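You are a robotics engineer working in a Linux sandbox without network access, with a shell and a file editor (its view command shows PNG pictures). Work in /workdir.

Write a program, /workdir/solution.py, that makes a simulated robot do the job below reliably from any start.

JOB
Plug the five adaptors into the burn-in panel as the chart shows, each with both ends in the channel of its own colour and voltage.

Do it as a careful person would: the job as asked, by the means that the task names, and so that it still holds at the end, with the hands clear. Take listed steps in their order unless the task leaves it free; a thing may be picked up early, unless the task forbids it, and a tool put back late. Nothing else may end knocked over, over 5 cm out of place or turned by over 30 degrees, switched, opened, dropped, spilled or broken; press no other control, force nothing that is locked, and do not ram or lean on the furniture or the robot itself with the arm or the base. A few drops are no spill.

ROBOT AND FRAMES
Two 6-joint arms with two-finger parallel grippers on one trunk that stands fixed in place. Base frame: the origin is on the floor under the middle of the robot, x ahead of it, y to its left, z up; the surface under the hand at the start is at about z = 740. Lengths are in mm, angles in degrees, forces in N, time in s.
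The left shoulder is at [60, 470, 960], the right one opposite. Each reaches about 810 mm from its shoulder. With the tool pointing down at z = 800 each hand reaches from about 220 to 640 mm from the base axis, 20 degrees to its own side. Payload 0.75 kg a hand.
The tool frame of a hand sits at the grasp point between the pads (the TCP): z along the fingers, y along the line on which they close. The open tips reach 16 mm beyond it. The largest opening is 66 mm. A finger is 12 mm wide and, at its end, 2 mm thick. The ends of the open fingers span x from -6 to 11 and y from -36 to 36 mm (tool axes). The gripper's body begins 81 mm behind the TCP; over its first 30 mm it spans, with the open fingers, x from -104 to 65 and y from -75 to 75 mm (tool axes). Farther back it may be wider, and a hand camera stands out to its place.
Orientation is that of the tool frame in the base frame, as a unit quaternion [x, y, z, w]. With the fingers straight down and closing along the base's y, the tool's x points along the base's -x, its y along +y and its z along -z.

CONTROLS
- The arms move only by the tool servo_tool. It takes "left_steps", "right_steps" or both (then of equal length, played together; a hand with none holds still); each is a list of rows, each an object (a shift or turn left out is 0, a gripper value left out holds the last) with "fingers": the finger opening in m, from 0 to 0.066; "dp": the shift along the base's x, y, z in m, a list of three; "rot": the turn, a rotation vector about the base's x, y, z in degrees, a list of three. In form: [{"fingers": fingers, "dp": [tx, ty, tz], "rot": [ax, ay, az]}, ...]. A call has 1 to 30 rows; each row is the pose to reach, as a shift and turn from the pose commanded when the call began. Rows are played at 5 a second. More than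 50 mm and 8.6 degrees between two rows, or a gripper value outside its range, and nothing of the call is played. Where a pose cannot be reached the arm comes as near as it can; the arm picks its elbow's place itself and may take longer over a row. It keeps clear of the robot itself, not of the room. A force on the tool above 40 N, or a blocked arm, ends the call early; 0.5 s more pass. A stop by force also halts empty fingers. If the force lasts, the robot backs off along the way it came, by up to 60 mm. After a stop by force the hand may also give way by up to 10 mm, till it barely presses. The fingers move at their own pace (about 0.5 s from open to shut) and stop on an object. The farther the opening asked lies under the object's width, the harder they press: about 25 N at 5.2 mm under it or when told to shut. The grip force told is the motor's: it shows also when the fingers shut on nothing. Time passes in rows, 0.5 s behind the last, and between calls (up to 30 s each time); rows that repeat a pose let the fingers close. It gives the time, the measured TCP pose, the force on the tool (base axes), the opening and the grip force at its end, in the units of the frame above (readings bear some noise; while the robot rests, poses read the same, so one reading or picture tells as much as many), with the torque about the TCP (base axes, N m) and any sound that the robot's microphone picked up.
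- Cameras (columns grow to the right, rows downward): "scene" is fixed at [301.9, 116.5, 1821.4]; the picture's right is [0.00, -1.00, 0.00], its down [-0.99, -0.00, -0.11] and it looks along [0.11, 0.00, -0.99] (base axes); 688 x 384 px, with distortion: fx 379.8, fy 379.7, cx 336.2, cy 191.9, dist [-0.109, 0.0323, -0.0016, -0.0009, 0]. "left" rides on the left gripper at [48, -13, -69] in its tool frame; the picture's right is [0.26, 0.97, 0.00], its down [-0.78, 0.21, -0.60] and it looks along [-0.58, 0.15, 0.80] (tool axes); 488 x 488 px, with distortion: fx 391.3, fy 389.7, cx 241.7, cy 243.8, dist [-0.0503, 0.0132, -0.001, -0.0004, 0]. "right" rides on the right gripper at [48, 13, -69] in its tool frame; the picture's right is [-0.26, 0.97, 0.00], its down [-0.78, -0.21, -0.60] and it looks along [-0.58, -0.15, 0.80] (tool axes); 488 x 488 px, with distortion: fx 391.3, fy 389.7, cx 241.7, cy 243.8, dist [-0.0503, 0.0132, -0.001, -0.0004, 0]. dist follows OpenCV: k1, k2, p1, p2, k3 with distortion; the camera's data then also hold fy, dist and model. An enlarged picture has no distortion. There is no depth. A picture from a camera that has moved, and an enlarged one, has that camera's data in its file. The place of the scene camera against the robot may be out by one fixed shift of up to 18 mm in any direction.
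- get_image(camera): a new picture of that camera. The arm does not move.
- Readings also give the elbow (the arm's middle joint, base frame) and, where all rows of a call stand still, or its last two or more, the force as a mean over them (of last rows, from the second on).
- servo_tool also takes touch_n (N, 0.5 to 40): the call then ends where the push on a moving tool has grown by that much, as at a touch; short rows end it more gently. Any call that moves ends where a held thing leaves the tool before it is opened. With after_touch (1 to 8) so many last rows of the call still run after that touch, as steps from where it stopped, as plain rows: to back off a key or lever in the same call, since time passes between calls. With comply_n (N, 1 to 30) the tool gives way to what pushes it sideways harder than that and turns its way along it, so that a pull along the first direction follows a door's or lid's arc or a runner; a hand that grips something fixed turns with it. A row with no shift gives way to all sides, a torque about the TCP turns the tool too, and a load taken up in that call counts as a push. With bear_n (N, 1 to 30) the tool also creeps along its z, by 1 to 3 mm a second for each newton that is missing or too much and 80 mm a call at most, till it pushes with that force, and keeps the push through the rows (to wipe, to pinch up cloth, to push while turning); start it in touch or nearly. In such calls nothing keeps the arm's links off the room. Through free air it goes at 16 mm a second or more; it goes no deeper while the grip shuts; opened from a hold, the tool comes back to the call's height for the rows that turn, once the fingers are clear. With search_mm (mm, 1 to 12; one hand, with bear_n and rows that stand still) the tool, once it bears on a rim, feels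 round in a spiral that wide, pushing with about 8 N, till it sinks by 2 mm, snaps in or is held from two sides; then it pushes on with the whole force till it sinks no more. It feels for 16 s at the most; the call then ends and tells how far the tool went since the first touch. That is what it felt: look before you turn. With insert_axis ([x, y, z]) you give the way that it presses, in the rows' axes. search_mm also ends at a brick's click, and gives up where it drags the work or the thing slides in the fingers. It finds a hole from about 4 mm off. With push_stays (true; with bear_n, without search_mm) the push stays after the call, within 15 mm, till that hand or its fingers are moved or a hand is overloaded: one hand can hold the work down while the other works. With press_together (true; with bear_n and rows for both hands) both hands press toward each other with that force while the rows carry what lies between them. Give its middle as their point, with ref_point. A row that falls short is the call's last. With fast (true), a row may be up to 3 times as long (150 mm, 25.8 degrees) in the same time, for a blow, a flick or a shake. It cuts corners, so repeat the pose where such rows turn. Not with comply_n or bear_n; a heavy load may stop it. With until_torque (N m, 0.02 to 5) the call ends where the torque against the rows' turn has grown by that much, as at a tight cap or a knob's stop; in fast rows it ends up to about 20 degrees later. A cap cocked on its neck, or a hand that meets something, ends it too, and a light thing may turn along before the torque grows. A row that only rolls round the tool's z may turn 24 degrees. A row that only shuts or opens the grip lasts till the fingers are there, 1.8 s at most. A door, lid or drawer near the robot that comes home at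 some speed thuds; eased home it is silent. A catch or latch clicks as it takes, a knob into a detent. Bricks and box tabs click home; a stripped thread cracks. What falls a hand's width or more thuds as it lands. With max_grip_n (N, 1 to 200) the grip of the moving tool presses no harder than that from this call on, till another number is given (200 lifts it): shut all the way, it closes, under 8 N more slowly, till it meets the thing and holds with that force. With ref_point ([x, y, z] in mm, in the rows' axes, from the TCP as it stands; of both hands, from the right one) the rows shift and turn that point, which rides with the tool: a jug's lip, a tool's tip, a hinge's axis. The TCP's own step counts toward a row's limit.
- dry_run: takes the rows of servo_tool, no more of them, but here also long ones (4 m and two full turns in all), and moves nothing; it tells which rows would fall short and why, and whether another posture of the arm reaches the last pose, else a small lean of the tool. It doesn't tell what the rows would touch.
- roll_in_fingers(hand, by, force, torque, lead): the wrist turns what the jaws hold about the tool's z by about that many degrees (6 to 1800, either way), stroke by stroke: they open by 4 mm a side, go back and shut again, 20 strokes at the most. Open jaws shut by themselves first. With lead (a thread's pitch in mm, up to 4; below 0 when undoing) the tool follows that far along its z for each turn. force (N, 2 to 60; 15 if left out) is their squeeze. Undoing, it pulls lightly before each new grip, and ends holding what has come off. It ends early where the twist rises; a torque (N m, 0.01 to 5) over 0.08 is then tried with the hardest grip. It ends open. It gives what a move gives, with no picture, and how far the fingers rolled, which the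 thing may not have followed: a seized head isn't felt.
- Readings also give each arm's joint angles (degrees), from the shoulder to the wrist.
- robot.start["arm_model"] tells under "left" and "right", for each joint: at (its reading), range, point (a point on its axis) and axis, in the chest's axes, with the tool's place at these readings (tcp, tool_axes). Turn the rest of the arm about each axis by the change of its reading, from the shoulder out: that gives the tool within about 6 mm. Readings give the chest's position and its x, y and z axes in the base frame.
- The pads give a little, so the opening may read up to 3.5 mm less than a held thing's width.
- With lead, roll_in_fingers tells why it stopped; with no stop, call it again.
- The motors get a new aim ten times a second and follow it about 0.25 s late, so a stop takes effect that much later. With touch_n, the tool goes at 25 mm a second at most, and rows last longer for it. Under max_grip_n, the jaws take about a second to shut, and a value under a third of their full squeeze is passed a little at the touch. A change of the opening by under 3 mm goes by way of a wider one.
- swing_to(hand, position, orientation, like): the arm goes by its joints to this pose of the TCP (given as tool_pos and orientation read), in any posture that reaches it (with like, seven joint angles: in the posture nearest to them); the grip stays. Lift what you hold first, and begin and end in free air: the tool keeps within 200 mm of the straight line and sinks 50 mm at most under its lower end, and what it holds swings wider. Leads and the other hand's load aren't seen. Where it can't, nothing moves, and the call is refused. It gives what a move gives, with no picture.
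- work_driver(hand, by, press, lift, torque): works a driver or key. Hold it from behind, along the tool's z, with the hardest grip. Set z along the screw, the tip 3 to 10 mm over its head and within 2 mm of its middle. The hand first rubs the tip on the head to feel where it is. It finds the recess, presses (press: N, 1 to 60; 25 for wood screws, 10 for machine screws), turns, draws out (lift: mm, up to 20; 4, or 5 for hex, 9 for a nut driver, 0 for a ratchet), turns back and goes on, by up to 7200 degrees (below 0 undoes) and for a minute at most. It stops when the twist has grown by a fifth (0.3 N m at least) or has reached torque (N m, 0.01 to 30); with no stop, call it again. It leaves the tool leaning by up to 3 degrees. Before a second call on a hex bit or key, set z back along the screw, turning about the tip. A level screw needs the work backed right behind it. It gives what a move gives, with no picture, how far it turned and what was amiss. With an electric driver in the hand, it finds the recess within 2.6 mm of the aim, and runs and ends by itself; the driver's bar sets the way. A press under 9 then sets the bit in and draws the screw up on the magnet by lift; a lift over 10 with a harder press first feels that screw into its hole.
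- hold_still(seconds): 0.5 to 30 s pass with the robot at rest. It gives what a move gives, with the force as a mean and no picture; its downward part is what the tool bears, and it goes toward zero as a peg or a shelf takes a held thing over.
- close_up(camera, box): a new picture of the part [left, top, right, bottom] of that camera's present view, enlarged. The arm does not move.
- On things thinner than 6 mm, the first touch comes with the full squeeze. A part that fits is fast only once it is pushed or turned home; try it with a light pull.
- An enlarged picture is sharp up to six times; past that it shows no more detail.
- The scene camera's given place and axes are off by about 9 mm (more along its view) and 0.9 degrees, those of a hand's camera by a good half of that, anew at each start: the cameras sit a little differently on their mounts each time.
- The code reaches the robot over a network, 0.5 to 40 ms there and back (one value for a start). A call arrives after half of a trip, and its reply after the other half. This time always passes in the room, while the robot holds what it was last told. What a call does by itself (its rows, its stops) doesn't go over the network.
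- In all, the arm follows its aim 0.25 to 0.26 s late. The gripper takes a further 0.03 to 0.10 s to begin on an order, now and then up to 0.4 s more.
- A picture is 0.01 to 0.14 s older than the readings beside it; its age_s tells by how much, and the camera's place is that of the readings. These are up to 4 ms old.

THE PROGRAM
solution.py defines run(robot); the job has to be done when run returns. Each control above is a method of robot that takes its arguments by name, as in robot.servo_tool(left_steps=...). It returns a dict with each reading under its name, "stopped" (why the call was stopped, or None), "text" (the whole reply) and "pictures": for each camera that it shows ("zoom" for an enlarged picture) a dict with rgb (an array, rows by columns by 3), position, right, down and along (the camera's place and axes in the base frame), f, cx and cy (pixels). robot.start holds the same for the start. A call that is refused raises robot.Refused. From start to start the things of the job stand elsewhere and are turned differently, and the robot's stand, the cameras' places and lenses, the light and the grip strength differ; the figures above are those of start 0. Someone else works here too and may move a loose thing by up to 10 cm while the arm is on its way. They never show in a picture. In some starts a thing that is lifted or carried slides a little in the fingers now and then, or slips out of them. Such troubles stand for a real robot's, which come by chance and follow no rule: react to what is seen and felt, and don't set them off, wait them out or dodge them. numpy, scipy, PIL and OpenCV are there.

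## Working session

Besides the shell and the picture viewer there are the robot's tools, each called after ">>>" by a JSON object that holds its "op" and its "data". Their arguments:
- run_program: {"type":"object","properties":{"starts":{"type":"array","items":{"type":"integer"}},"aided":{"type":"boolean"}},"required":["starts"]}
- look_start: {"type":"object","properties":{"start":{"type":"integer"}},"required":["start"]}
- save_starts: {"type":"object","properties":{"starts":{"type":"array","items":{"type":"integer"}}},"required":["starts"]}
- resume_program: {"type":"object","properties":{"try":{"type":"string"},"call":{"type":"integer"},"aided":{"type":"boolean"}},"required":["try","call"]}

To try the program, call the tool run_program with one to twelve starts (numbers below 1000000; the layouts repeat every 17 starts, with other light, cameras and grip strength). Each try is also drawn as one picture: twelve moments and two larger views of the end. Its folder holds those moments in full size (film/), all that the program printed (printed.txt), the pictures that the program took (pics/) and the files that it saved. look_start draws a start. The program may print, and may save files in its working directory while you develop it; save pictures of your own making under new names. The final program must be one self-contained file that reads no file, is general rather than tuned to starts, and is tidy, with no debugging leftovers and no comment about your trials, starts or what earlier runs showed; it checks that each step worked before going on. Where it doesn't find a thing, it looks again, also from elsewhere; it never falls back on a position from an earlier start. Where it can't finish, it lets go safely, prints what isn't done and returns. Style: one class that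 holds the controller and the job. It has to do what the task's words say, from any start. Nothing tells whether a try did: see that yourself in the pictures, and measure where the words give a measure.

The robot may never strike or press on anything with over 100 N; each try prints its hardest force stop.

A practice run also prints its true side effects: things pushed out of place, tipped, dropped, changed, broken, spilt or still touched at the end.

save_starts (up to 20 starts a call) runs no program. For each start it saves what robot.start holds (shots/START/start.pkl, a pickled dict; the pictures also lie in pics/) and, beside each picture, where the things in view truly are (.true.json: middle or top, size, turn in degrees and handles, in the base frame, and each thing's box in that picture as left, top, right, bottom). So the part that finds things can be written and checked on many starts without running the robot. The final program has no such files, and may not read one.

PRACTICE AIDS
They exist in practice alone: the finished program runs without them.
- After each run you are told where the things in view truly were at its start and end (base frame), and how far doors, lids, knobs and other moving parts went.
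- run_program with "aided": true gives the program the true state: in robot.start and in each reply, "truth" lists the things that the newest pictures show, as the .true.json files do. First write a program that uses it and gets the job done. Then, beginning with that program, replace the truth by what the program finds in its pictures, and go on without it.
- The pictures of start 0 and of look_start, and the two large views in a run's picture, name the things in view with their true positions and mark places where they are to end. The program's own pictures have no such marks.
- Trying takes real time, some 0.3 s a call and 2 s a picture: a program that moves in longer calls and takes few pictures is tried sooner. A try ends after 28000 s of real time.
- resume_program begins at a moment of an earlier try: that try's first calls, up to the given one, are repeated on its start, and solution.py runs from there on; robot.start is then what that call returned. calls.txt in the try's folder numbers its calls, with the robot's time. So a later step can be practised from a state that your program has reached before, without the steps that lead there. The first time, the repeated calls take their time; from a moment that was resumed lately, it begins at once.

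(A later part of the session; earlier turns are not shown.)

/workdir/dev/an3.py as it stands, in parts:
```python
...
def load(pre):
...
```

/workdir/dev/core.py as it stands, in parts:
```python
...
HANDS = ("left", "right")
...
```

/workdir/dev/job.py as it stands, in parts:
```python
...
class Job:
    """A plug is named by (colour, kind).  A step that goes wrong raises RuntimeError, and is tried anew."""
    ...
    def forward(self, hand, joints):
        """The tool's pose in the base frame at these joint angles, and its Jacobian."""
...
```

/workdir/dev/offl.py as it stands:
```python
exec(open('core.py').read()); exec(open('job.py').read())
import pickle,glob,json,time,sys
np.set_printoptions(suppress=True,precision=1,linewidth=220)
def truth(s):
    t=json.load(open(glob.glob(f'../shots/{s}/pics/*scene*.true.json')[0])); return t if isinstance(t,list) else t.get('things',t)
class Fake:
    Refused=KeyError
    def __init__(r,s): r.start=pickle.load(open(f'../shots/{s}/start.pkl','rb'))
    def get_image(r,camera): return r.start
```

>>> {"op": "run_program", "data": {"starts": [1001,1003,1005,1006,1007,1008,1010,1011]}}

```text
start 1001: the program ran to its end; ended at 1027 s after 876 calls; force stops 2, the hardest at 51 N; side effects: none; picture: runs/030_start1001/film.png
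truly, at the start (base frame, mm): adaptor lead middle [358.0, 270.0, 743.0]; mains adaptor middle [489.0, 303.0, 752.0], turned -87.0 degrees; barrel plug middle [495.0, 251.0, 746.0], turned -88.0 degrees; adaptor lead middle [366.0, 445.0, 743.0]; mains adaptor middle [494.0, 406.0, 752.0], turned -118.0 degrees; barrel plug middle [473.0, 359.0, 746.0], turned -118.0 degrees; adaptor lead middle [345.0, -56.0, 744.0]; mains adaptor middle [434.0, 45.0, 752.0], turned -53.0 degrees; barrel plug middle [468.0, 6.0, 746.0], turned -53.0 degrees; adaptor lead middle [308.0, -110.0, 743.0]; mains adaptor middle [442.0, -110.0, 752.0], turned -100.0 degrees; barrel plug middle [436.0, -162.0, 746.0], turned -100.0 degrees; adaptor lead middle [341.0, 152.0, 743.0]; mains adaptor middle [469.0, 195.0, 752.0], turned -83.0 degrees; barrel plug middle [479.0, 144.0, 746.0], turned -83.0 degrees
truly, at the end (base frame, mm): adaptor lead middle [399.0, 372.0, 766.0]; mains adaptor middle [527.0, 408.0, 795.0], turned -90.0 degrees; barrel plug middle [531.0, 348.0, 795.0], turned -90.0 degrees; adaptor lead middle [400.0, 239.0, 767.0]; mains adaptor middle [527.0, 284.0, 795.0], turned -90.0 degrees; barrel plug middle [531.0, 224.0, 795.0], turned -89.0 degrees; adaptor lead middle [449.0, 210.0, 770.0]; mains adaptor middle [527.0, 159.0, 795.0], turned -89.0 degrees; barrel plug middle [531.0, 100.0, 795.0], turned -92.0 degrees; adaptor lead middle [403.0, 12.0, 763.0]; mains adaptor middle [527.0, 36.0, 795.0], turned -90.0 degrees; barrel plug middle [531.0, -24.0, 795.0], turned -91.0 degrees; adaptor lead middle [400.0, -129.0, 766.0]; mains adaptor middle [527.0, -88.0, 795.0], turned -90.0 degrees; barrel plug middle [530.0, -148.0, 795.0], turned -91.0 degrees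; bus bar middle [358.0, -375.0, 755.0], turned -90.0 degrees
black load: the plug slipped out of the fingers
black load: the plug slipped out of the fingers
yellow mains: the plug has moved
black load: the plug slipped out of the fingers
red load: the plug slipped out of the fingers
red mains: the plug slipped out of the fingers
red mains: the plug slipped out of the fingers
red mains: the plug slipped out of the fingers
red mains: the lead is not where it was
blue load: the plug slipped out of the fingers
white load: stopped in row 11 (left hand): the force on the tool passed its limit at 41 N (the readings are from after the stop); the commanded pose is now the measured one
left hand: stopped in row 5 (left hand): the force on the tool passed its limit at 51 N (the readings are from after the stop); the commanded pose is now the measured one
white load: stopped in row 1 (left hand): the arm was blocked; the commanded pose is now the measured one
All five adaptors are plugged in.

start 1003: the program ran to its end; ended at 922 s after 786 calls; force stops 2, the hardest at 57 N; side effects: none; picture: runs/030_start1003/film.png
truly, at the start (base frame, mm): adaptor lead middle [330.0, 246.0, 744.0]; mains adaptor middle [463.0, 264.0, 752.0], turned -92.0 degrees; barrel plug middle [464.0, 212.0, 746.0], turned -93.0 degrees; adaptor lead middle [336.0, 315.0, 744.0]; mains adaptor middle [439.0, 401.0, 752.0], turned -59.0 degrees; barrel plug middle [468.0, 357.0, 746.0], turned -65.0 degrees; adaptor lead middle [334.0, 52.0, 743.0]; mains adaptor middle [465.0, 21.0, 752.0], turned -114.0 degrees; barrel plug middle [446.0, -28.0, 746.0], turned -116.0 degrees; adaptor lead middle [290.0, -140.0, 743.0]; mains adaptor middle [411.0, -82.0, 752.0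], turned -76.0 degrees; barrel plug middle [427.0, -131.0, 746.0], turned -76.0 degrees; adaptor lead middle [317.0, 123.0, 744.0]; mains adaptor middle [455.0, 137.0, 752.0], turned -92.0 degrees; barrel plug middle [447.0, 86.0, 746.0], turned -97.0 degrees
truly, at the end (base frame, mm): adaptor lead middle [399.0, 380.0, 766.0]; mains adaptor middle [527.0, 408.0, 795.0], turned -90.0 degrees; barrel plug middle [531.0, 348.0, 795.0], turned -90.0 degrees; adaptor lead middle [400.0, 246.0, 766.0]; mains adaptor middle [527.0, 284.0, 795.0], turned -90.0 degrees; barrel plug middle [531.0, 224.0, 795.0], turned -90.0 degrees; adaptor lead middle [399.0, 139.0, 767.0]; mains adaptor middle [527.0, 160.0, 795.0], turned -90.0 degrees; barrel plug middle [531.0, 100.0, 795.0], turned -90.0 degrees; adaptor lead middle [403.0, -7.0, 761.0]; mains adaptor middle [526.0, 35.0, 794.0], turned -89.0 degrees; barrel plug middle [531.0, -24.0, 795.0], turned -90.0 degrees; adaptor lead middle [400.0, -131.0, 766.0]; mains adaptor middle [527.0, -88.0, 795.0], turned -90.0 degrees; barrel plug middle [531.0, -148.0, 795.0], turned -91.0 degrees; bus bar middle [358.0, -375.0, 755.0], turned -90.0 degrees
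red load: the plug slipped out of the fingers
red load: the plug slipped out of the fingers
red mains: the plug slipped out of the fingers
red mains: the plug slipped out of the fingers
red mains: the plug slipped out of the fingers
red mains: the plug slipped out of the fingers
red mains: the plug slipped out of the fingers
blue load: the plug slipped out of the fingers
red mains: stopped in row 1 (right hand): the force on the tool passed its limit at 57 N (the readings are from after the stop); the commanded pose is now the measured one
red mains: stopped in row 2 (right hand): the force on the tool passed its limit at 40 N (the readings are from after the stop); the commanded pose is now the measured one
All five adaptors are plugged in.

start 1005: the program ran to its end; ended at 978 s after 836 calls; force stops 1, the hardest at 40 N; side effects: none; picture: runs/030_start1005/film.png
truly, at the start (base frame, mm): adaptor lead middle [315.0, 326.0, 743.0]; mains adaptor middle [448.0, 302.0, 752.0], turned -112.0 degrees; barrel plug middle [432.0, 252.0, 746.0], turned -112.0 degrees; adaptor lead middle [355.0, 354.0, 744.0]; mains adaptor middle [469.0, 426.0, 752.0], turned -70.0 degrees; barrel plug middle [491.0, 379.0, 746.0], turned -69.0 degrees; adaptor lead middle [314.0, -27.0, 743.0]; mains adaptor middle [442.0, 23.0, 752.0], turned -79.0 degrees; barrel plug middle [449.0, -28.0, 746.0], turned -84.0 degrees; adaptor lead middle [310.0, -99.0, 744.0]; mains adaptor middle [444.0, -95.0, 752.0], turned -99.0 degrees; barrel plug middle [440.0, -147.0, 746.0], turned -100.0 degrees; adaptor lead middle [309.0, 169.0, 743.0]; mains adaptor middle [441.0, 196.0, 752.0], turned -90.0 degrees; barrel plug middle [445.0, 145.0, 746.0],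 turned -90.0 degrees
truly, at the end (base frame, mm): adaptor lead middle [404.0, 395.0, 764.0]; mains adaptor middle [527.0, 408.0, 795.0], turned -90.0 degrees; barrel plug middle [531.0, 348.0, 795.0], turned -90.0 degrees; adaptor lead middle [399.0, 258.0, 767.0]; mains adaptor middle [527.0, 284.0, 795.0], turned -90.0 degrees; barrel plug middle [531.0, 224.0, 795.0], turned -89.0 degrees; adaptor lead middle [399.0, 135.0, 766.0]; mains adaptor middle [526.0, 160.0, 795.0], turned -89.0 degrees; barrel plug middle [531.0, 100.0, 795.0], turned -89.0 degrees; adaptor lead middle [401.0, 18.0, 769.0]; mains adaptor middle [527.0, 36.0, 795.0], turned -90.0 degrees; barrel plug middle [531.0, -24.0, 795.0], turned -90.0 degrees; adaptor lead middle [403.0, -107.0, 765.0]; mains adaptor middle [527.0, -88.0, 795.0], turned -90.0 degrees; barrel plug middle [531.0, -148.0, 795.0], turned -91.0 degrees; bus bar middle [358.0, -375.0, 755.0], turned -90.0 degrees
blue load: the plug slipped out of the fingers
red load: the plug slipped out of the fingers
red load: the plug slipped out of the fingers
red load: the plug slipped out of the fingers
red mains: the plug slipped out of the fingers
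red mains: the plug slipped out of the fingers
red mains: the plug slipped out of the fingers
red mains: the plug slipped out of the fingers
blue load: the plug is not where it was
yellow load: stopped in row 3 (right hand): the force on the tool passed its limit at 40 N (the readings are from after the stop); the commanded pose is now the measured one
All five adaptors are plugged in.

start 1006: the program ran to its end; ended at 816 s after 735 calls; force stops 0; side effects: none; picture: runs/030_start1006/film.png
truly, at the start (base frame, mm): adaptor lead middle [360.0, 270.0, 743.0]; mains adaptor middle [492.0, 297.0, 752.0], turned -90.0 degrees; barrel plug middle [496.0, 245.0, 746.0], turned -90.0 degrees; adaptor lead middle [324.0, 384.0, 743.0]; mains adaptor middle [453.0, 420.0, 752.0], turned -86.0 degrees; barrel plug middle [461.0, 369.0, 746.0], turned -86.0 degrees; adaptor lead middle [341.0, -20.0, 743.0]; mains adaptor middle [473.0, 6.0, 752.0], turned -90.0 degrees; barrel plug middle [477.0, -46.0, 746.0], turned -90.0 degrees; adaptor lead middle [270.0, -134.0, 743.0]; mains adaptor middle [402.0, -107.0, 752.0], turned -90.0 degrees; barrel plug middle [406.0, -159.0, 746.0], turned -90.0 degrees; adaptor lead middle [336.0, 129.0, 743.0]; mains adaptor middle [471.0, 127.0, 752.0], turned -103.0 degrees; barrel plug middle [463.0, 75.0, 746.0], turned -103.0 degrees
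truly, at the end (base frame, mm): adaptor lead middle [399.0, 374.0, 767.0]; mains adaptor middle [527.0, 408.0, 795.0], turned -90.0 degrees; barrel plug middle [531.0, 348.0, 795.0], turned -90.0 degrees; adaptor lead middle [399.0, 244.0, 767.0]; mains adaptor middle [527.0, 284.0, 795.0], turned -90.0 degrees; barrel plug middle [531.0, 224.0, 795.0], turned -90.0 degrees; adaptor lead middle [399.0, 137.0, 767.0]; mains adaptor middle [527.0, 160.0, 795.0], turned -89.0 degrees; barrel plug middle [531.0, 100.0, 795.0], turned -90.0 degrees; adaptor lead middle [399.0, 9.0, 768.0]; mains adaptor middle [527.0, 36.0, 795.0], turned -89.0 degrees; barrel plug middle [531.0, -24.0, 795.0], turned -90.0 degrees; adaptor lead middle [400.0, -131.0, 766.0]; mains adaptor middle [527.0, -88.0, 795.0], turned -90.0 degrees; barrel plug middle [531.0, -148.0, 795.0], turned -91.0 degrees; bus bar middle [358.0, -375.0, 755.0], turned -90.0 degrees
red load: the plug slipped out of the fingers
white mains: the plug slipped out of the fingers
white mains: the plug slipped out of the fingers
white load: the plug slipped out of the fingers
white load: the plug was not found
black mains: the plug slipped out of the fingers
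red load: the plug slipped out of the fingers
black mains: the plug slipped out of the fingers
black mains: the plug slipped out of the fingers
All five adaptors are plugged in.

start 1007: the program ran to its end; ended at 1703 s after 1494 calls; force stops 2, the hardest at 45 N; side effects: none; picture: runs/030_start1007/film.png
truly, at the start (base frame, mm): adaptor lead middle [270.0, 238.0, 744.0]; mains adaptor middle [404.0, 255.0, 752.0], turned -96.0 degrees; barrel plug middle [404.0, 203.0, 746.0], turned -94.0 degrees; adaptor lead middle [355.0, 307.0, 743.0]; mains adaptor middle [478.0, 371.0, 752.0], turned -73.0 degrees; barrel plug middle [489.0, 319.0, 746.0], turned -70.0 degrees; adaptor lead middle [312.0, -26.0, 743.0]; mains adaptor middle [431.0, 37.0, 752.0], turned -74.0 degrees; barrel plug middle [449.0, -12.0, 746.0], turned -74.0 degrees; adaptor lead middle [272.0, -112.0, 743.0]; mains adaptor middle [402.0, -78.0, 752.0], turned -86.0 degrees; barrel plug middle [409.0, -129.0, 746.0], turned -87.0 degrees; adaptor lead middle [360.0, 139.0, 743.0]; mains adaptor middle [491.0, 172.0, 752.0], turned -88.0 degrees; barrel plug middle [497.0, 120.0, 746.0], turned -88.0 degrees; earth bar middle [390.0, -375.0, 753.0], turned -90.0 degrees
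truly, at the end (base frame, mm): adaptor lead middle [444.0, 435.0, 757.0]; barrel plug middle [531.0, 348.0, 795.0], turned 83.0 degrees; adaptor lead middle [439.0, 304.0, 764.0]; mains adaptor middle [527.0, 284.0, 795.0], turned -90.0 degrees; barrel plug middle [531.0, 224.0, 795.0], turned -90.0 degrees; adaptor lead middle [399.0, 131.0, 766.0]; mains adaptor middle [527.0, 160.0, 795.0], turned -90.0 degrees; barrel plug middle [531.0, 100.0, 795.0], turned -89.0 degrees; adaptor lead middle [399.0, 10.0, 766.0]; mains adaptor middle [527.0, 36.0, 795.0], turned -90.0 degrees; barrel plug middle [531.0, -24.0, 795.0], turned -90.0 degrees; adaptor lead middle [400.0, -130.0, 766.0]; mains adaptor middle [527.0, -88.0, 795.0], turned -90.0 degrees; barrel plug middle [531.0, -148.0, 795.0], turned -90.0 degrees; bus bar middle [358.0, -375.0, 755.0], turned -90.0 degrees; earth bar middle [390.0, -375.0, 753.0], turned -90.0 degrees
red load: the plug slipped out of the fingers
white mains: the plug has moved
blue load: the plug has moved
blue load: the plug slipped out of the fingers
blue load: the plug slipped out of the fingers
blue mains: the plug slipped out of the fingers
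blue mains: the plug slipped out of the fingers
blue mains: the plug slipped out of the fingers
blue mains: the plug was not found
blue mains: the plug does not lie square between the fingers
left hand: the plug slipped out of the fingers
red load: the plug slipped out of the fingers
red load: the plug slipped out of the fingers
white mains: the plug is not where it was
white mains: the plug was not found
white mains: the fingers shut to 0.0 mm, not on the plug
white load: stopped in row 2 (left hand): the force on the tool passed its limit at 40 N (the readings are from after the stop); the commanded pose is now the measured one
white load: the plug did not go in
blue load: the fingers shut to 0.1 mm, not on the plug
white mains: stopped in row 1 (left hand): the force on the tool passed its limit at 45 N (the readings are from after the stop); the commanded pose is now the measured one
white mains: the fingers missed the lead
white mains: the fingers missed the lead
white mains: the fingers missed the lead
white mains: the plug slipped out of the fingers
white mains: the fingers missed the lead
white mains: the plug has moved
white mains: the plug has moved
white mains: the plug does not lie square between the fingers
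white mains: the fingers missed the lead
white mains: the plug did not go in
white mains: the plug was not found
white mains: the fingers shut to 0.0 mm, not on the plug
Not plugged in: white mains

start 1008: the program ran to its end; ended at 1048 s after 989 calls; force stops 0; side effects: none; picture: runs/030_start1008/film.png
truly, at the start (base frame, mm): adaptor lead middle [327.0, 214.0, 743.0]; mains adaptor middle [454.0, 261.0, 752.0], turned -82.0 degrees; barrel plug middle [465.0, 210.0, 746.0], turned -82.0 degrees; adaptor lead middle [348.0, 389.0, 743.0]; mains adaptor middle [469.0, 447.0, 752.0], turned -76.0 degrees; barrel plug middle [485.0, 397.0, 746.0], turned -76.0 degrees; adaptor lead middle [342.0, 30.0, 743.0]; mains adaptor middle [473.0, 62.0, 752.0], turned -88.0 degrees; barrel plug middle [479.0, 11.0, 746.0], turned -88.0 degrees; adaptor lead middle [353.0, -69.0, 743.0]; mains adaptor middle [486.0, -52.0, 752.0], turned -94.0 degrees; barrel plug middle [486.0, -104.0, 746.0], turned -94.0 degrees; adaptor lead middle [300.0, 133.0, 743.0]; mains adaptor middle [431.0, 164.0, 752.0], turned -88.0 degrees; barrel plug middle [436.0, 112.0, 746.0], turned -88.0 degrees
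truly, at the end (base frame, mm): adaptor lead middle [399.0, 373.0, 767.0]; mains adaptor middle [527.0, 408.0, 795.0], turned -90.0 degrees; barrel plug middle [531.0, 348.0, 795.0], turned -90.0 degrees; adaptor lead middle [401.0, 238.0, 767.0]; mains adaptor middle [527.0, 284.0, 795.0], turned -90.0 degrees; barrel plug middle [531.0, 224.0, 795.0], turned -89.0 degrees; adaptor lead middle [399.0, 134.0, 767.0]; mains adaptor middle [527.0, 160.0, 795.0], turned -90.0 degrees; barrel plug middle [531.0, 100.0, 795.0], turned -89.0 degrees; adaptor lead middle [399.0, -14.0, 778.0]; mains adaptor middle [527.0, 36.0, 795.0], turned -90.0 degrees; barrel plug middle [531.0, -24.0, 795.0], turned -91.0 degrees; adaptor lead middle [401.0, -67.0, 771.0]; mains adaptor middle [511.0, -43.0, 756.0], turned -152.0 degrees; barrel plug middle [531.0, -148.0, 795.0], turned -90.0 degrees; bus bar middle [358.0, -375.0, 755.0], turned -90.0 degrees
red load: the plug slipped out of the fingers
black mains: the plug slipped out of the fingers
black mains: the plug slipped out of the fingers
red load: the plug slipped out of the fingers
red mains: the plug slipped out of the fingers
red mains: the plug was not found
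red mains: the fingers shut to 0.0 mm, not on the plug
blue load: the plug slipped out of the fingers
blue load: the fingers missed the lead
blue mains: the plug slipped out of the fingers
red mains: the plug was not found
red mains: the fingers shut to 0.1 mm, not on the plug
red mains: the plug was not found
red mains: the fingers shut to 0.0 mm, not on the plug
red mains: the plug was not found
red mains: the fingers shut to 0.0 mm, not on the plug
Not plugged in: red mains

start 1010: the program ran to its end; ended at 64 s after 79 calls; force stops 0; side effects: none; picture: runs/030_start1010/film.png
truly, at the start (base frame, mm): adaptor lead middle [302.0, 184.0, 743.0]; mains adaptor middle [411.0, 258.0, 752.0], turned -66.0 degrees; barrel plug middle [441.0, 214.0, 746.0], turned -71.0 degrees; adaptor lead middle [307.0, 356.0, 743.0]; mains adaptor middle [441.0, 371.0, 752.0], turned -96.0 degrees; barrel plug middle [439.0, 319.0, 746.0], turned -96.0 degrees; adaptor lead middle [312.0, 64.0, 743.0]; mains adaptor middle [441.0, 21.0, 752.0], turned -119.0 degrees; barrel plug middle [418.0, -25.0, 746.0], turned -120.0 degrees; adaptor lead middle [320.0, -77.0, 743.0]; mains adaptor middle [449.0, -115.0, 752.0], turned -118.0 degrees; barrel plug middle [428.0, -162.0, 746.0], turned -118.0 degrees; adaptor lead middle [336.0, 97.0, 744.0]; mains adaptor middle [457.0, 157.0, 752.0], turned -76.0 degrees; barrel plug middle [474.0, 108.0, 746.0], turned -76.0 degrees; bus bar middle [358.0, -375.0, 755.0], turned -90.0 degrees
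truly, at the end (base frame, mm): adaptor lead middle [302.0, 184.0, 743.0]; mains adaptor middle [411.0, 258.0, 752.0], turned -66.0 degrees; barrel plug middle [441.0, 214.0, 746.0], turned -71.0 degrees; adaptor lead middle [307.0, 356.0, 743.0]; mains adaptor middle [441.0, 371.0, 752.0], turned -96.0 degrees; barrel plug middle [439.0, 319.0, 746.0], turned -96.0 degrees; adaptor lead middle [312.0, 64.0, 743.0]; mains adaptor middle [441.0, 21.0, 752.0], turned -119.0 degrees; barrel plug middle [418.0, -25.0, 746.0], turned -120.0 degrees; adaptor lead middle [320.0, -77.0, 743.0]; mains adaptor middle [449.0, -115.0, 752.0], turned -118.0 degrees; barrel plug middle [428.0, -162.0, 746.0], turned -118.0 degrees; adaptor lead middle [336.0, 97.0, 744.0]; mains adaptor middle [457.0, 157.0, 752.0], turned -76.0 degrees; barrel plug middle [474.0, 108.0, 746.0], turned -76.0 degrees; bus bar middle [422.0, -375.0, 755.0], turned -90.0 degrees
 did not get there
white mains: the hand did not get there
white load: the hand did not get there
white load: the hand did not get there
blue mains: the hand did not get there
blue mains: the hand did not get there
blue load: the hand did not get there
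blue load: the hand did not get there
black mains: the hand did not get there
black mains: the hand did not get there
black load: the hand did not get there
black load: the hand did not get there
yellow mains: the hand did not get there
yellow mains: the hand did not get there
yellow load: the hand did not get there
yellow load: the hand did not get there
red mains: the hand did not get there
red mains: the hand did not get there
red load: the hand did not get there
red load: the hand did not get there
red load: the hand did not get there
red mains: the hand did not get there
yellow load: the hand did not get there
yellow mains: the hand did not get there
black load: the hand did not get there
black mains: the hand did not get there
blue load: the hand did not get there
blue mains: the hand did not get there
white load: the hand did not get there
white mains: the hand did not get there
red load: the hand did not get there
red mains: the hand did not get there
yellow load: the hand did not get there
yellow mains: the hand did not get there
black load: the hand did not get there
black mains: the hand did not get there
blue load: the hand did not get there
blue mains: the hand did not get there
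white load: the hand did not get there
white mains: the hand did not get there
red load: the hand did not get there
red mains: the hand did not get there
yellow load: the hand did not get there
yellow mains: the hand did not get there
black load: the hand did not get there
black mains: the hand did not get there
blue load: the hand did not get there
blue mains: the hand did not get there
white load: the hand did not get there
white mains: the hand did not get there
red load: the hand did not get there
red mains: the hand did not get there
yellow load: the hand did not get there
yellow mains: the hand did not get there
black load: the hand did not get there
black mains: the hand did not get there
blue load: the hand did not get there
blue mains: the hand did not get there
white load: the hand did not get there
white mains: the hand did not get there
right hand: the hand did not get there
Not plugged in: black load, black mains, blue load, blue mains, red load, red mains, white load, white mains, yellow load, yellow mains

start 1011: the program ran to its end; ended at 1075 s after 900 calls; force stops 1, the hardest at 40 N; side effects: none; picture: runs/030_start1011/film.png
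truly, at the start (base frame, mm): adaptor lead middle [328.0, 219.0, 744.0]; mains adaptor middle [447.0, 282.0, 752.0], turned -73.0 degrees; barrel plug middle [465.0, 233.0, 746.0], turned -74.0 degrees; adaptor lead middle [323.0, 344.0, 743.0]; mains adaptor middle [443.0, 404.0, 752.0], turned -75.0 degrees; barrel plug middle [460.0, 355.0, 746.0], turned -75.0 degrees; adaptor lead middle [299.0, -47.0, 743.0]; mains adaptor middle [424.0, 1.0, 752.0], turned -81.0 degrees; barrel plug middle [437.0, -50.0, 746.0], turned -81.0 degrees; adaptor lead middle [327.0, -190.0, 743.0]; mains adaptor middle [440.0, -116.0, 752.0], turned -69.0 degrees; barrel plug middle [462.0, -163.0, 746.0], turned -69.0 degrees; adaptor lead middle [350.0, 186.0, 744.0]; mains adaptor middle [488.0, 176.0, 752.0], turned -107.0 degrees; barrel plug middle [470.0, 127.0, 746.0], turned -97.0 degrees
truly, at the end (base frame, mm): adaptor lead middle [429.0, 314.0, 778.0]; mains adaptor middle [527.0, 408.0, 795.0], turned -90.0 degrees; barrel plug middle [531.0, 348.0, 795.0], turned -89.0 degrees; adaptor lead middle [402.0, 267.0, 767.0]; mains adaptor middle [527.0, 284.0, 795.0], turned -90.0 degrees; barrel plug middle [531.0, 224.0, 795.0], turned -90.0 degrees; adaptor lead middle [480.0, 225.0, 792.0]; mains adaptor middle [527.0, 160.0, 794.0], turned -90.0 degrees; barrel plug middle [531.0, 100.0, 795.0], turned -91.0 degrees; adaptor lead middle [399.0, 9.0, 766.0]; mains adaptor middle [527.0, 36.0, 795.0], turned -89.0 degrees; barrel plug middle [530.0, -24.0, 795.0], turned -89.0 degrees; adaptor lead middle [469.0, -37.0, 772.0]; mains adaptor middle [527.0, -88.0, 795.0], turned -91.0 degrees; barrel plug middle [530.0, -147.0, 795.0], turned -94.0 degrees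; bus bar middle [358.0, -375.0, 755.0], turned -90.0 degrees
red mains: the plug slipped out of the fingers
red mains: the plug slipped out of the fingers
red mains: something is in the way of the fingers
white and red leads: the plug cannot be carried round the other
red load: the plug slipped out of the fingers
red mains: the plug has moved
blue load: the plug slipped out of the fingers
blue load: the plug was not found
blue mains: the plug slipped out of the fingers
white mains: the plug slipped out of the fingers
white mains: the plug was not found
white load: the plug is not where it was
white load: the lead is not where it was
white load: the plug is not where it was
white load: the lead is not where it was
white load: the plug is not where it was
white load: the plug is not where it was
black load: the plug has moved
white load: the plug slipped out of the fingers
white load: stopped in row 1 (left hand): the force on the tool passed its limit at 40 N (the readings are from after the stop); the commanded pose is now the measured one
All five adaptors are plugged in.
```

```bash
cd /workdir/dev; head -40 ../runs/030_start1010/trace.txt | cut -c1-200; head -12 ../runs/030_start1010/printed.txt | cut -c1-200; head -14 ../runs/030_start1010/calls.txt | cut -c1-260; ls ../runs/030_start1010/pics | head -30
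```

```text
    0  calibrate left
    0  calibrate right
    0  survey 230
    6   TROUBLE stopped in row 8 (right hand): the arm was blocked; the commanded pose is now the measured one
    6  recover 
    6  survey 80
    7   TROUBLE the hand did not get there
    7  recover 
    7  survey -70
    7   TROUBLE the hand did not get there
    7  recover 
    7  survey -180
   10   TROUBLE the hand did not get there
   10  recover 
   10  survey -310
   11   TROUBLE the hand did not get there
   11  recover 
   11  view_lead white
   11   survey -70
   11    TROUBLE the hand did not get there
   11  recover 
   11  view_lead blue
   11   survey -70
   12    TROUBLE the hand did not get there
   12  recover 
   12   survey -70
   13    TROUBLE the hand did not get there
   13  recover 
   13  view_lead black
   13   survey -70
   14    TROUBLE the hand did not get there
   14  recover 
   14   survey -70
   14    TROUBLE the hand did not get there
   14  recover 
   14   survey -70
   15    TROUBLE the hand did not get there
   15  recover 
   15  view_lead yellow
   15   survey -70
survey: stopped in row 8 (right hand): the arm was blocked; the commanded pose is now the measured one
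survey: the hand did not get there
survey: the hand did not get there
survey: the hand did not get there
survey: the hand did not get there
white lead: the hand did not get there
blue lead: the hand did not get there
blue and white leads: the hand did not get there
black lead: the hand did not get there
black and white leads: the hand did not get there
black and blue leads: the hand did not get there
yellow lead: the hand did not get there
1 5.9 s servo_tool
2 6.6 s servo_tool
3 7.3 s servo_tool
4 9.2 s servo_tool
5 10.0 s servo_tool
6 10.7 s servo_tool
7 11.4 s servo_tool
8 12.1 s servo_tool
9 12.9 s servo_tool
10 13.6 s servo_tool
11 14.3 s servo_tool
12 15.0 s servo_tool
13 15.8 s servo_tool
14 16.6 s servo_tool
000_left.json
000_left.png
000_right.json
000_right.png
000_scene.json
000_scene.png
```

```bash
cd /workdir/dev; cat > t11.py <<'EOF'
import pickle,numpy as np
st,rec=pickle.load(open('../runs/030_start1010/rec.pkl','rb'))
print({k:v for k,v in st.items() if k not in('arm_model','text')})
print(st['arm_model']['right'])
for h,rows,_,r,tag in rec[:5]:
    print(h,len(rows),[np.round(np.array(x.get('dp',[0,0,0]))*1000).tolist() for x in rows][:12],rows[-1].get('rot'))
    print(r['text'][:900]); print()
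EOF
python t11.py
```

```text
{'stopped': None, 'time': 0.0, 'left_tool_pos': [319.9, 270.4, 1122.7], 'left_orientation': [0.0, 1.0, 0.006, -0.007], 'left_contact_force': [-0.5, 0.2, -0.6], 'left_torque': [0.02, -0.01, -0.01], 'left_gripper_width': 66.2, 'left_finger_force': 0.1, 'left_joint angles': [37.5, -4.2, 0.0, 82.9, 0.0, 102.5, 37.4], 'left_elbow': [89.1, 447.8, 1263.3], 'right_tool_pos': [352.5, -11.7, 1007.4], 'right_orientation': [-0.005, 1.0, -0.02, -0.014], 'right_contact_force': [0.2, 0.5, -1.9], 'right_torque': [-0.05, 0.06, 0.03], 'right_gripper_width': 65.9, 'right_finger_force': 0.1, 'right_joint angles': [57.4, 54.9, 0.0, 10.9, 0.1, 117.0, 56.9], 'right_elbow': [212.9, -233.7, 1083.7], 'chest position': [-0.1, -0.1, 959.9], 'chest axes': [[1.0, 0.0, 0.0], [0.0, 1.0, 0.0], [0.0, 0.0, 1.0]]}
{'at': [57.41, 54.88, 0.0, 10.91, 0.13, 117.0, 56.9], 'range': [[-175.0, 175.0], [-104.0, 70.0], [0.0, 0.0], [2.0, 178.0], [-175.0, 175.0], [-105.0, 126.0], [-175.0, 175.0]], 'point': [[60.0, -470.0, -48.0], [60.0, -470.0, 0.0], [60.0, -470.0, 0.0], [210.6, -234.4, 123.9], [308.9, -80.7, 205.9], [358.0, -3.8, 246.9], [355.1, -8.0, 142.3]], 'axis': [[0.0, 0.0, 1.0], [-0.8426, 0.5386, 0.0], [0.0, 0.0, 0.0], [-0.8426, 0.5386, 0.0], [0.4912, 0.7685, 0.4101], [-0.8431, 0.5378, 0.0021], [-0.0279, -0.0399, -0.9988]], 'slides': [False, False, False, False, False, False, False], 'tcp': [352.5, -11.8, 47.4], 'tool_axes': [[-0.9996, -0.0085, 0.0275], [-0.0096, 0.9992, -0.0396], [-0.0271, -0.0399, -0.9988]]}
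right 8 [[-1.0, -34.0, -7.0], [-3.0, -68.0, -15.0], [-4.0, -101.0, -22.0], [-5.0, -135.0, -29.0], [-7.0, -169.0, -36.0], [-8.0, -203.0, -44.0], [-9.0, -237.0, -51.0], [-11.0, -270.0, -58.0]] [5.841942589960196, -1.0587661730265734, 1.0176824717012722]
time: 5.9
left_tool_pos: [319.9, 270.4, 1122.9]
left_orientation: [0.0, 1.0, 0.006, -0.007]
left_contact_force: [-1.0, 0.4, -1.6]
left_torque: [-0.03, -0.09, 0.06]
left_gripper_width: 66.2
left_finger_force: 0.0
left_joint angles: [37.5, -4.2, 0.0, 82.8, 0.0, 102.5, 37.4]
left_elbow: [89.1, 447.8, 1263.3]
right_tool_pos: [353.7, -19.2, 998.0]
right_orientation: [-0.004, 0.999, -0.035, -0.025]
right_contact_force: [-2.9, -4.6, -4.0]
right_torque: [-0.08, 0.0, 0.0]
right_gripper_width: 65.9
right_finger_force: 0.0
right_joint angles: [56.8, 60.5, 0.0, 1.4, 0.3, 123.1, 56.5]
right_elbow: [219.7, -225.1, 1055.7]
right joints allow a turn about the tool's z of: [110.0, -230.0]
chest position: [-0.1, -0.1, 959.9]
chest axes: [[1.0, 0.0, 0.0], [0.0, 1.0, 0.0], [0.0, 0.0, 1.0]]
stops so far: 1
stopped in row 8 (right hand): the arm was blocked; the commanded pose is now the measured one

right 8 [[-2.0, -33.0, -6.0], [-3.0, -66.0, -12.0], [-5.0, -99.0, -18.0], [-6.0, -132.0, -24.0], [-8.0, -164.0, -31.0], [-9.0, -197.0, -37.0], [-11.0, -230.0, -43.0], [-12.0, -263.0, -49.0]] [7.621004475559569, -2.324769419538921, 1.0838768438941626]
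time: 6.6
left_tool_pos: [320.0, 270.4, 1122.9]
left_orientation: [0.0, 1.0, 0.006, -0.007]
left_contact_force: [-0.7, 1.3, -0.7]
left_torque: [-0.04, -0.05, 0.01]
left_gripper_width: 66.2
left_finger_force: 0.0
left_joint angles: [37.5, -4.2, 0.0, 82.8, 0.0, 102.5, 37.4]
left_elbow: [89.1, 447.8, 1263.3]
right_tool_pos: [354.1, -18.9, 992.4]
right_orientation: [-0.004, 0.999, -0.039, -0.028]
right_contact_force: [-4.1, -5.8, -5.7]
right_torque: [-0.06, 0.02, -0.05]
right_gripper_width: 65.9
right_finger_force: 0.1
right_joint angles: [56.8, 60.8, 0.0, 2.1, 0.3, 122.7, 56.5]
right_elbow: [217.3, -224.2, 1053.4]
right hand out of reach, approached as far as the arm can: row 1 (row 1: joint 3 at its end (1 is at the shoulder); short by 34.0 mm and 1.0 degrees)
right joints allow a turn about the tool's z of: [110.0, -230.0]
chest position: [-0.1, -0.1, 959.9]
chest axes: [[1.0, 0.0, 0.0], 

right 8 [[-2.0, -33.0, -5.0], [-4.0, -65.0, -10.0], [-6.0, -98.0, -15.0], [-8.0, -131.0, -19.0], [-10.0, -163.0, -24.0], [-12.0, -196.0, -29.0], [-14.0, -228.0, -34.0], [-16.0, -261.0, -39.0]] [8.374024688550463, -3.2110973294956766, 1.1514171595442644]
time: 7.3
left_tool_pos: [320.0, 270.4, 1123.0]
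left_orientation: [0.0, 1.0, 0.006, -0.007]
left_contact_force: [-0.9, 0.4, 0.0]
left_torque: [0.01, -0.03, 0.06]
left_gripper_width: 66.2
left_finger_force: 0.1
left_joint angles: [37.5, -4.2, 0.0, 82.8, 0.0, 102.5, 37.4]
left_elbow: [89.1, 447.8, 1263.3]
right_tool_pos: [353.8, -19.4, 992.5]
right_orientation: [-0.004, 0.999, -0.041, -0.029]
right_contact_force: [-0.8, -1.9, -3.1]
right_torque: [0.05, -0.05, -0.03]
right_gripper_width: 65.9
right_finger_force: 0.0
right_joint angles: [56.8, 60.7, 0.0, 2.3, 0.3, 122.8, 56.5]
right_elbow: [219.3, -223.2, 1054.4]
right hand out of reach, approached as far as the arm can: row 1 (row 1: joint 3 at its end (1 is at the shoulder); short by 31.0 mm and 1.0 degrees)
right joints allow a turn about the tool's z of: [110.0, -230.0]
chest position: [-0.1, -0.1, 959.9]
chest axes: [[1.0, 0.0, 0.0], [0

left 7 [[4.0, 20.0, -26.0], [7.0, 40.0, -52.0], [11.0, 60.0, -77.0], [15.0, 80.0, -103.0], [19.0, 100.0, -129.0], [22.0, 120.0, -155.0], [26.0, 140.0, -181.0]] [3.900985400710183, 0.6708857973254199, -0.6946653397261425]
time: 9.2
left_tool_pos: [345.1, 407.2, 948.3]
left_orientation: [0.004, 0.999, 0.034, -0.009]
left_contact_force: [-0.1, 0.0, 1.3]
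left_torque: [-0.03, 0.08, 0.09]
left_gripper_width: 66.2
left_finger_force: 0.0
left_joint angles: [14.8, -7.0, 0.0, 120.0, -3.7, 69.0, 15.7]
left_elbow: [82.8, 462.8, 1264.9]
right_tool_pos: [353.8, -19.6, 992.8]
right_orientation: [-0.003, 0.999, -0.041, -0.029]
right_contact_force: [-0.5, -1.1, -3.0]
right_torque: [0.04, -0.04, -0.02]
right_gripper_width: 65.9
right_finger_force: 0.0
right_joint angles: [56.8, 60.7, 0.0, 2.3, 0.3, 122.8, 56.5]
right_elbow: [219.3, -223.2, 1054.4]
left joints allow a turn about the tool's z of: [190.0, -160.0]
chest position: [-0.1, -0.1, 959.9]
chest axes: [[1.0, 0.0, 0.0], [0.0, 1.0, 0.0], [0.0, 0.0, 1.0]]
stops so far: 1

right 3 [[-5.0, -6.0, -20.0], [-10.0, -11.0, -41.0], [-15.0, -17.0, -61.0]] [8.508721880834052, -8.488608408547833, 2.311656952039215]
time: 10.0
left_tool_pos: [345.0, 407.6, 947.6]
left_orientation: [0.005, 0.999, 0.035, -0.01]
left_contact_force: [1.1, 0.0, 2.3]
left_torque: [0.03, 0.11, 0.1]
left_gripper_width: 66.2
left_finger_force: 0.0
left_joint angles: [14.8, -6.9, 0.0, 120.1, -3.9, 69.0, 15.7]
left_elbow: [82.8, 462.8, 1264.9]
right_tool_pos: [354.6, -18.3, 992.2]
right_orientation: [-0.004, 0.999, -0.04, -0.028]
right_contact_force: [-3.2, -4.6, -5.0]
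right_torque: [-0.01, 0.0, -0.04]
right_gripper_width: 65.9
right_finger_force: 0.1
right_joint angles: [56.8, 59.9, 0.0, 4.1, 0.3, 121.7, 56.5]
right_elbow: [219.3, -229.0, 1057.7]
right hand out of reach, approached as far as the arm can: row 1 (row 1: joint 3 at its end (1 is at the shoulder); short by 22.0 mm and 4.0 degrees)
right joints allow a turn about the tool's z of: [110.0, -230.0]
chest position: [-0.1, -0.1, 959.9]
chest axes: [[1.0, 0.0, 0.0], [0.
```

View /workdir/runs/030_start1010/film.png

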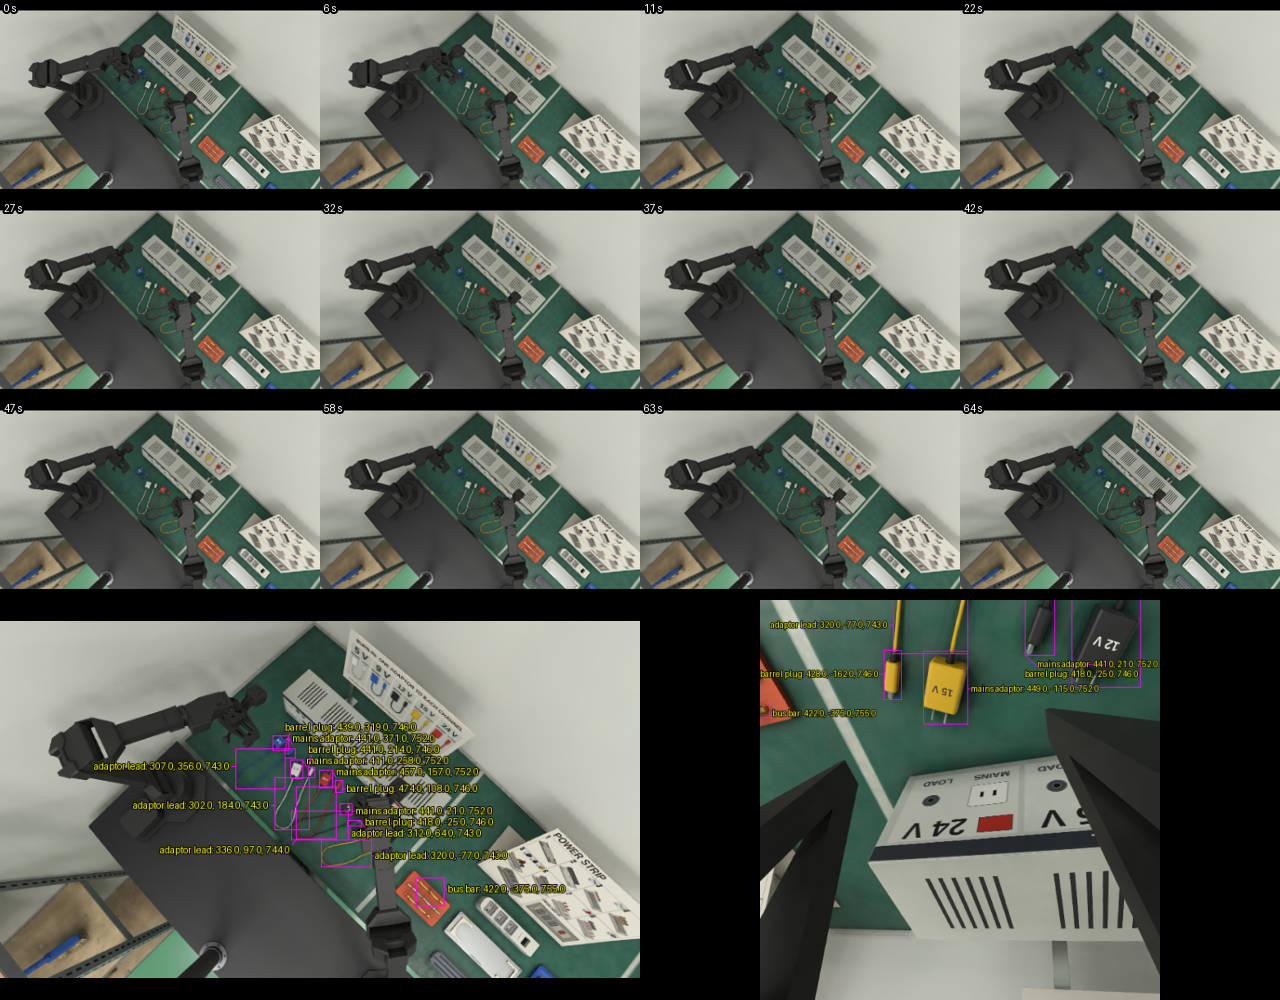

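```bash
cd /workdir/dev; cat > t12.py <<'EOF'
exec(open('offl.py').read())
import os
rows=[]
for s in sorted(os.listdir('../shots'),key=int):
    r=Fake(s)
    for h in HANDS: rows.append((r.start[h+'_joint angles'][3],s,h,r.start[h+'_joint angles'],r.start[h+'_tool_pos']))
rows.sort()
print(len(rows))
for r in rows[:10]: print(r)
A=np.array([r[3] for r in rows]); print(A.min(0),A.max(0))
P=np.array([r[4] for r in rows if r[2]=='left']); print(P.min(0),P.max(0))
P=np.array([r[4] for r in rows if r[2]=='right']); print(P.min(0),P.max(0))
j=Job(Fake(1010))
for e in range(0,40,3):
    q=np.radians([57,55,e,0,117,57]); T,J=j.forward('right',q); J=J*np.array([1,1,1,200,200,200])[:,None]; print(e,round(np.linalg.det(J)/1e13,2),end='; ')
EOF
python t12.py
```

```text
196
(10.9, '1010', 'right', [57.4, 54.9, 0.0, 10.9, 0.1, 117.0, 56.9], [352.5, -11.7, 1007.4])
(13.0, '1074', 'right', [63.9, 47.7, 0.0, 13.0, 0.0, 120.7, 63.5], [288.2, -4.3, 1064.9])
(13.6, '1018', 'right', [63.5, 45.9, 0.0, 13.6, 0.1, 121.8, 63.1], [287.3, -12.6, 1078.4])
(15.1, '1014', 'right', [64.4, 49.0, 0.0, 15.1, 0.1, 118.0, 63.9], [287.9, 6.5, 1043.5])
(16.3, '1027', 'right', [57.3, 50.3, 0.0, 16.3, 0.1, 114.7, 56.8], [351.5, -15.7, 1025.0])
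(17.8, '1069', 'right', [57.2, 49.6, 0.0, 17.8, 0.0, 114.0, 56.8], [351.8, -16.5, 1025.0])
(20.0, '1003', 'right', [63.5, 42.9, 0.0, 20.0, 0.1, 118.5, 63.1], [287.5, -13.5, 1076.3])
(21.9, '1034', 'right', [63.8, 43.2, 0.0, 21.9, 0.1, 116.3, 63.2], [287.6, -6.7, 1064.8])
(21.9, '9', 'right', [57.2, 47.4, 0.0, 21.9, 0.1, 112.0, 56.7], [351.1, -18.5, 1025.3])
(22.5, '1002', 'right', [64.1, 44.1, 0.0, 22.5, 0.1, 114.7, 63.7], [287.8, 0.1, 1053.2])
[  5.1 -13.9   0.   10.9  -0.1  87.8   5.1] [ 64.5  54.9   0.  104.6   0.2 121.8  64.1]
[ 268.   209.4 1047.7] [ 452.5  438.3 1159.5]
[ 284.   -61.7 1007.4] [ 352.5    6.7 1080.8]
0 6.69; 3 4.99; 6 3.22; 9 1.39; 12 -0.5; 15 -2.43; 18 -4.38; 21 -6.35; 24 -8.32; 27 -10.27; 30 -12.19; 33 -14.08; 36 -15.9; 39 -17.66; 
```

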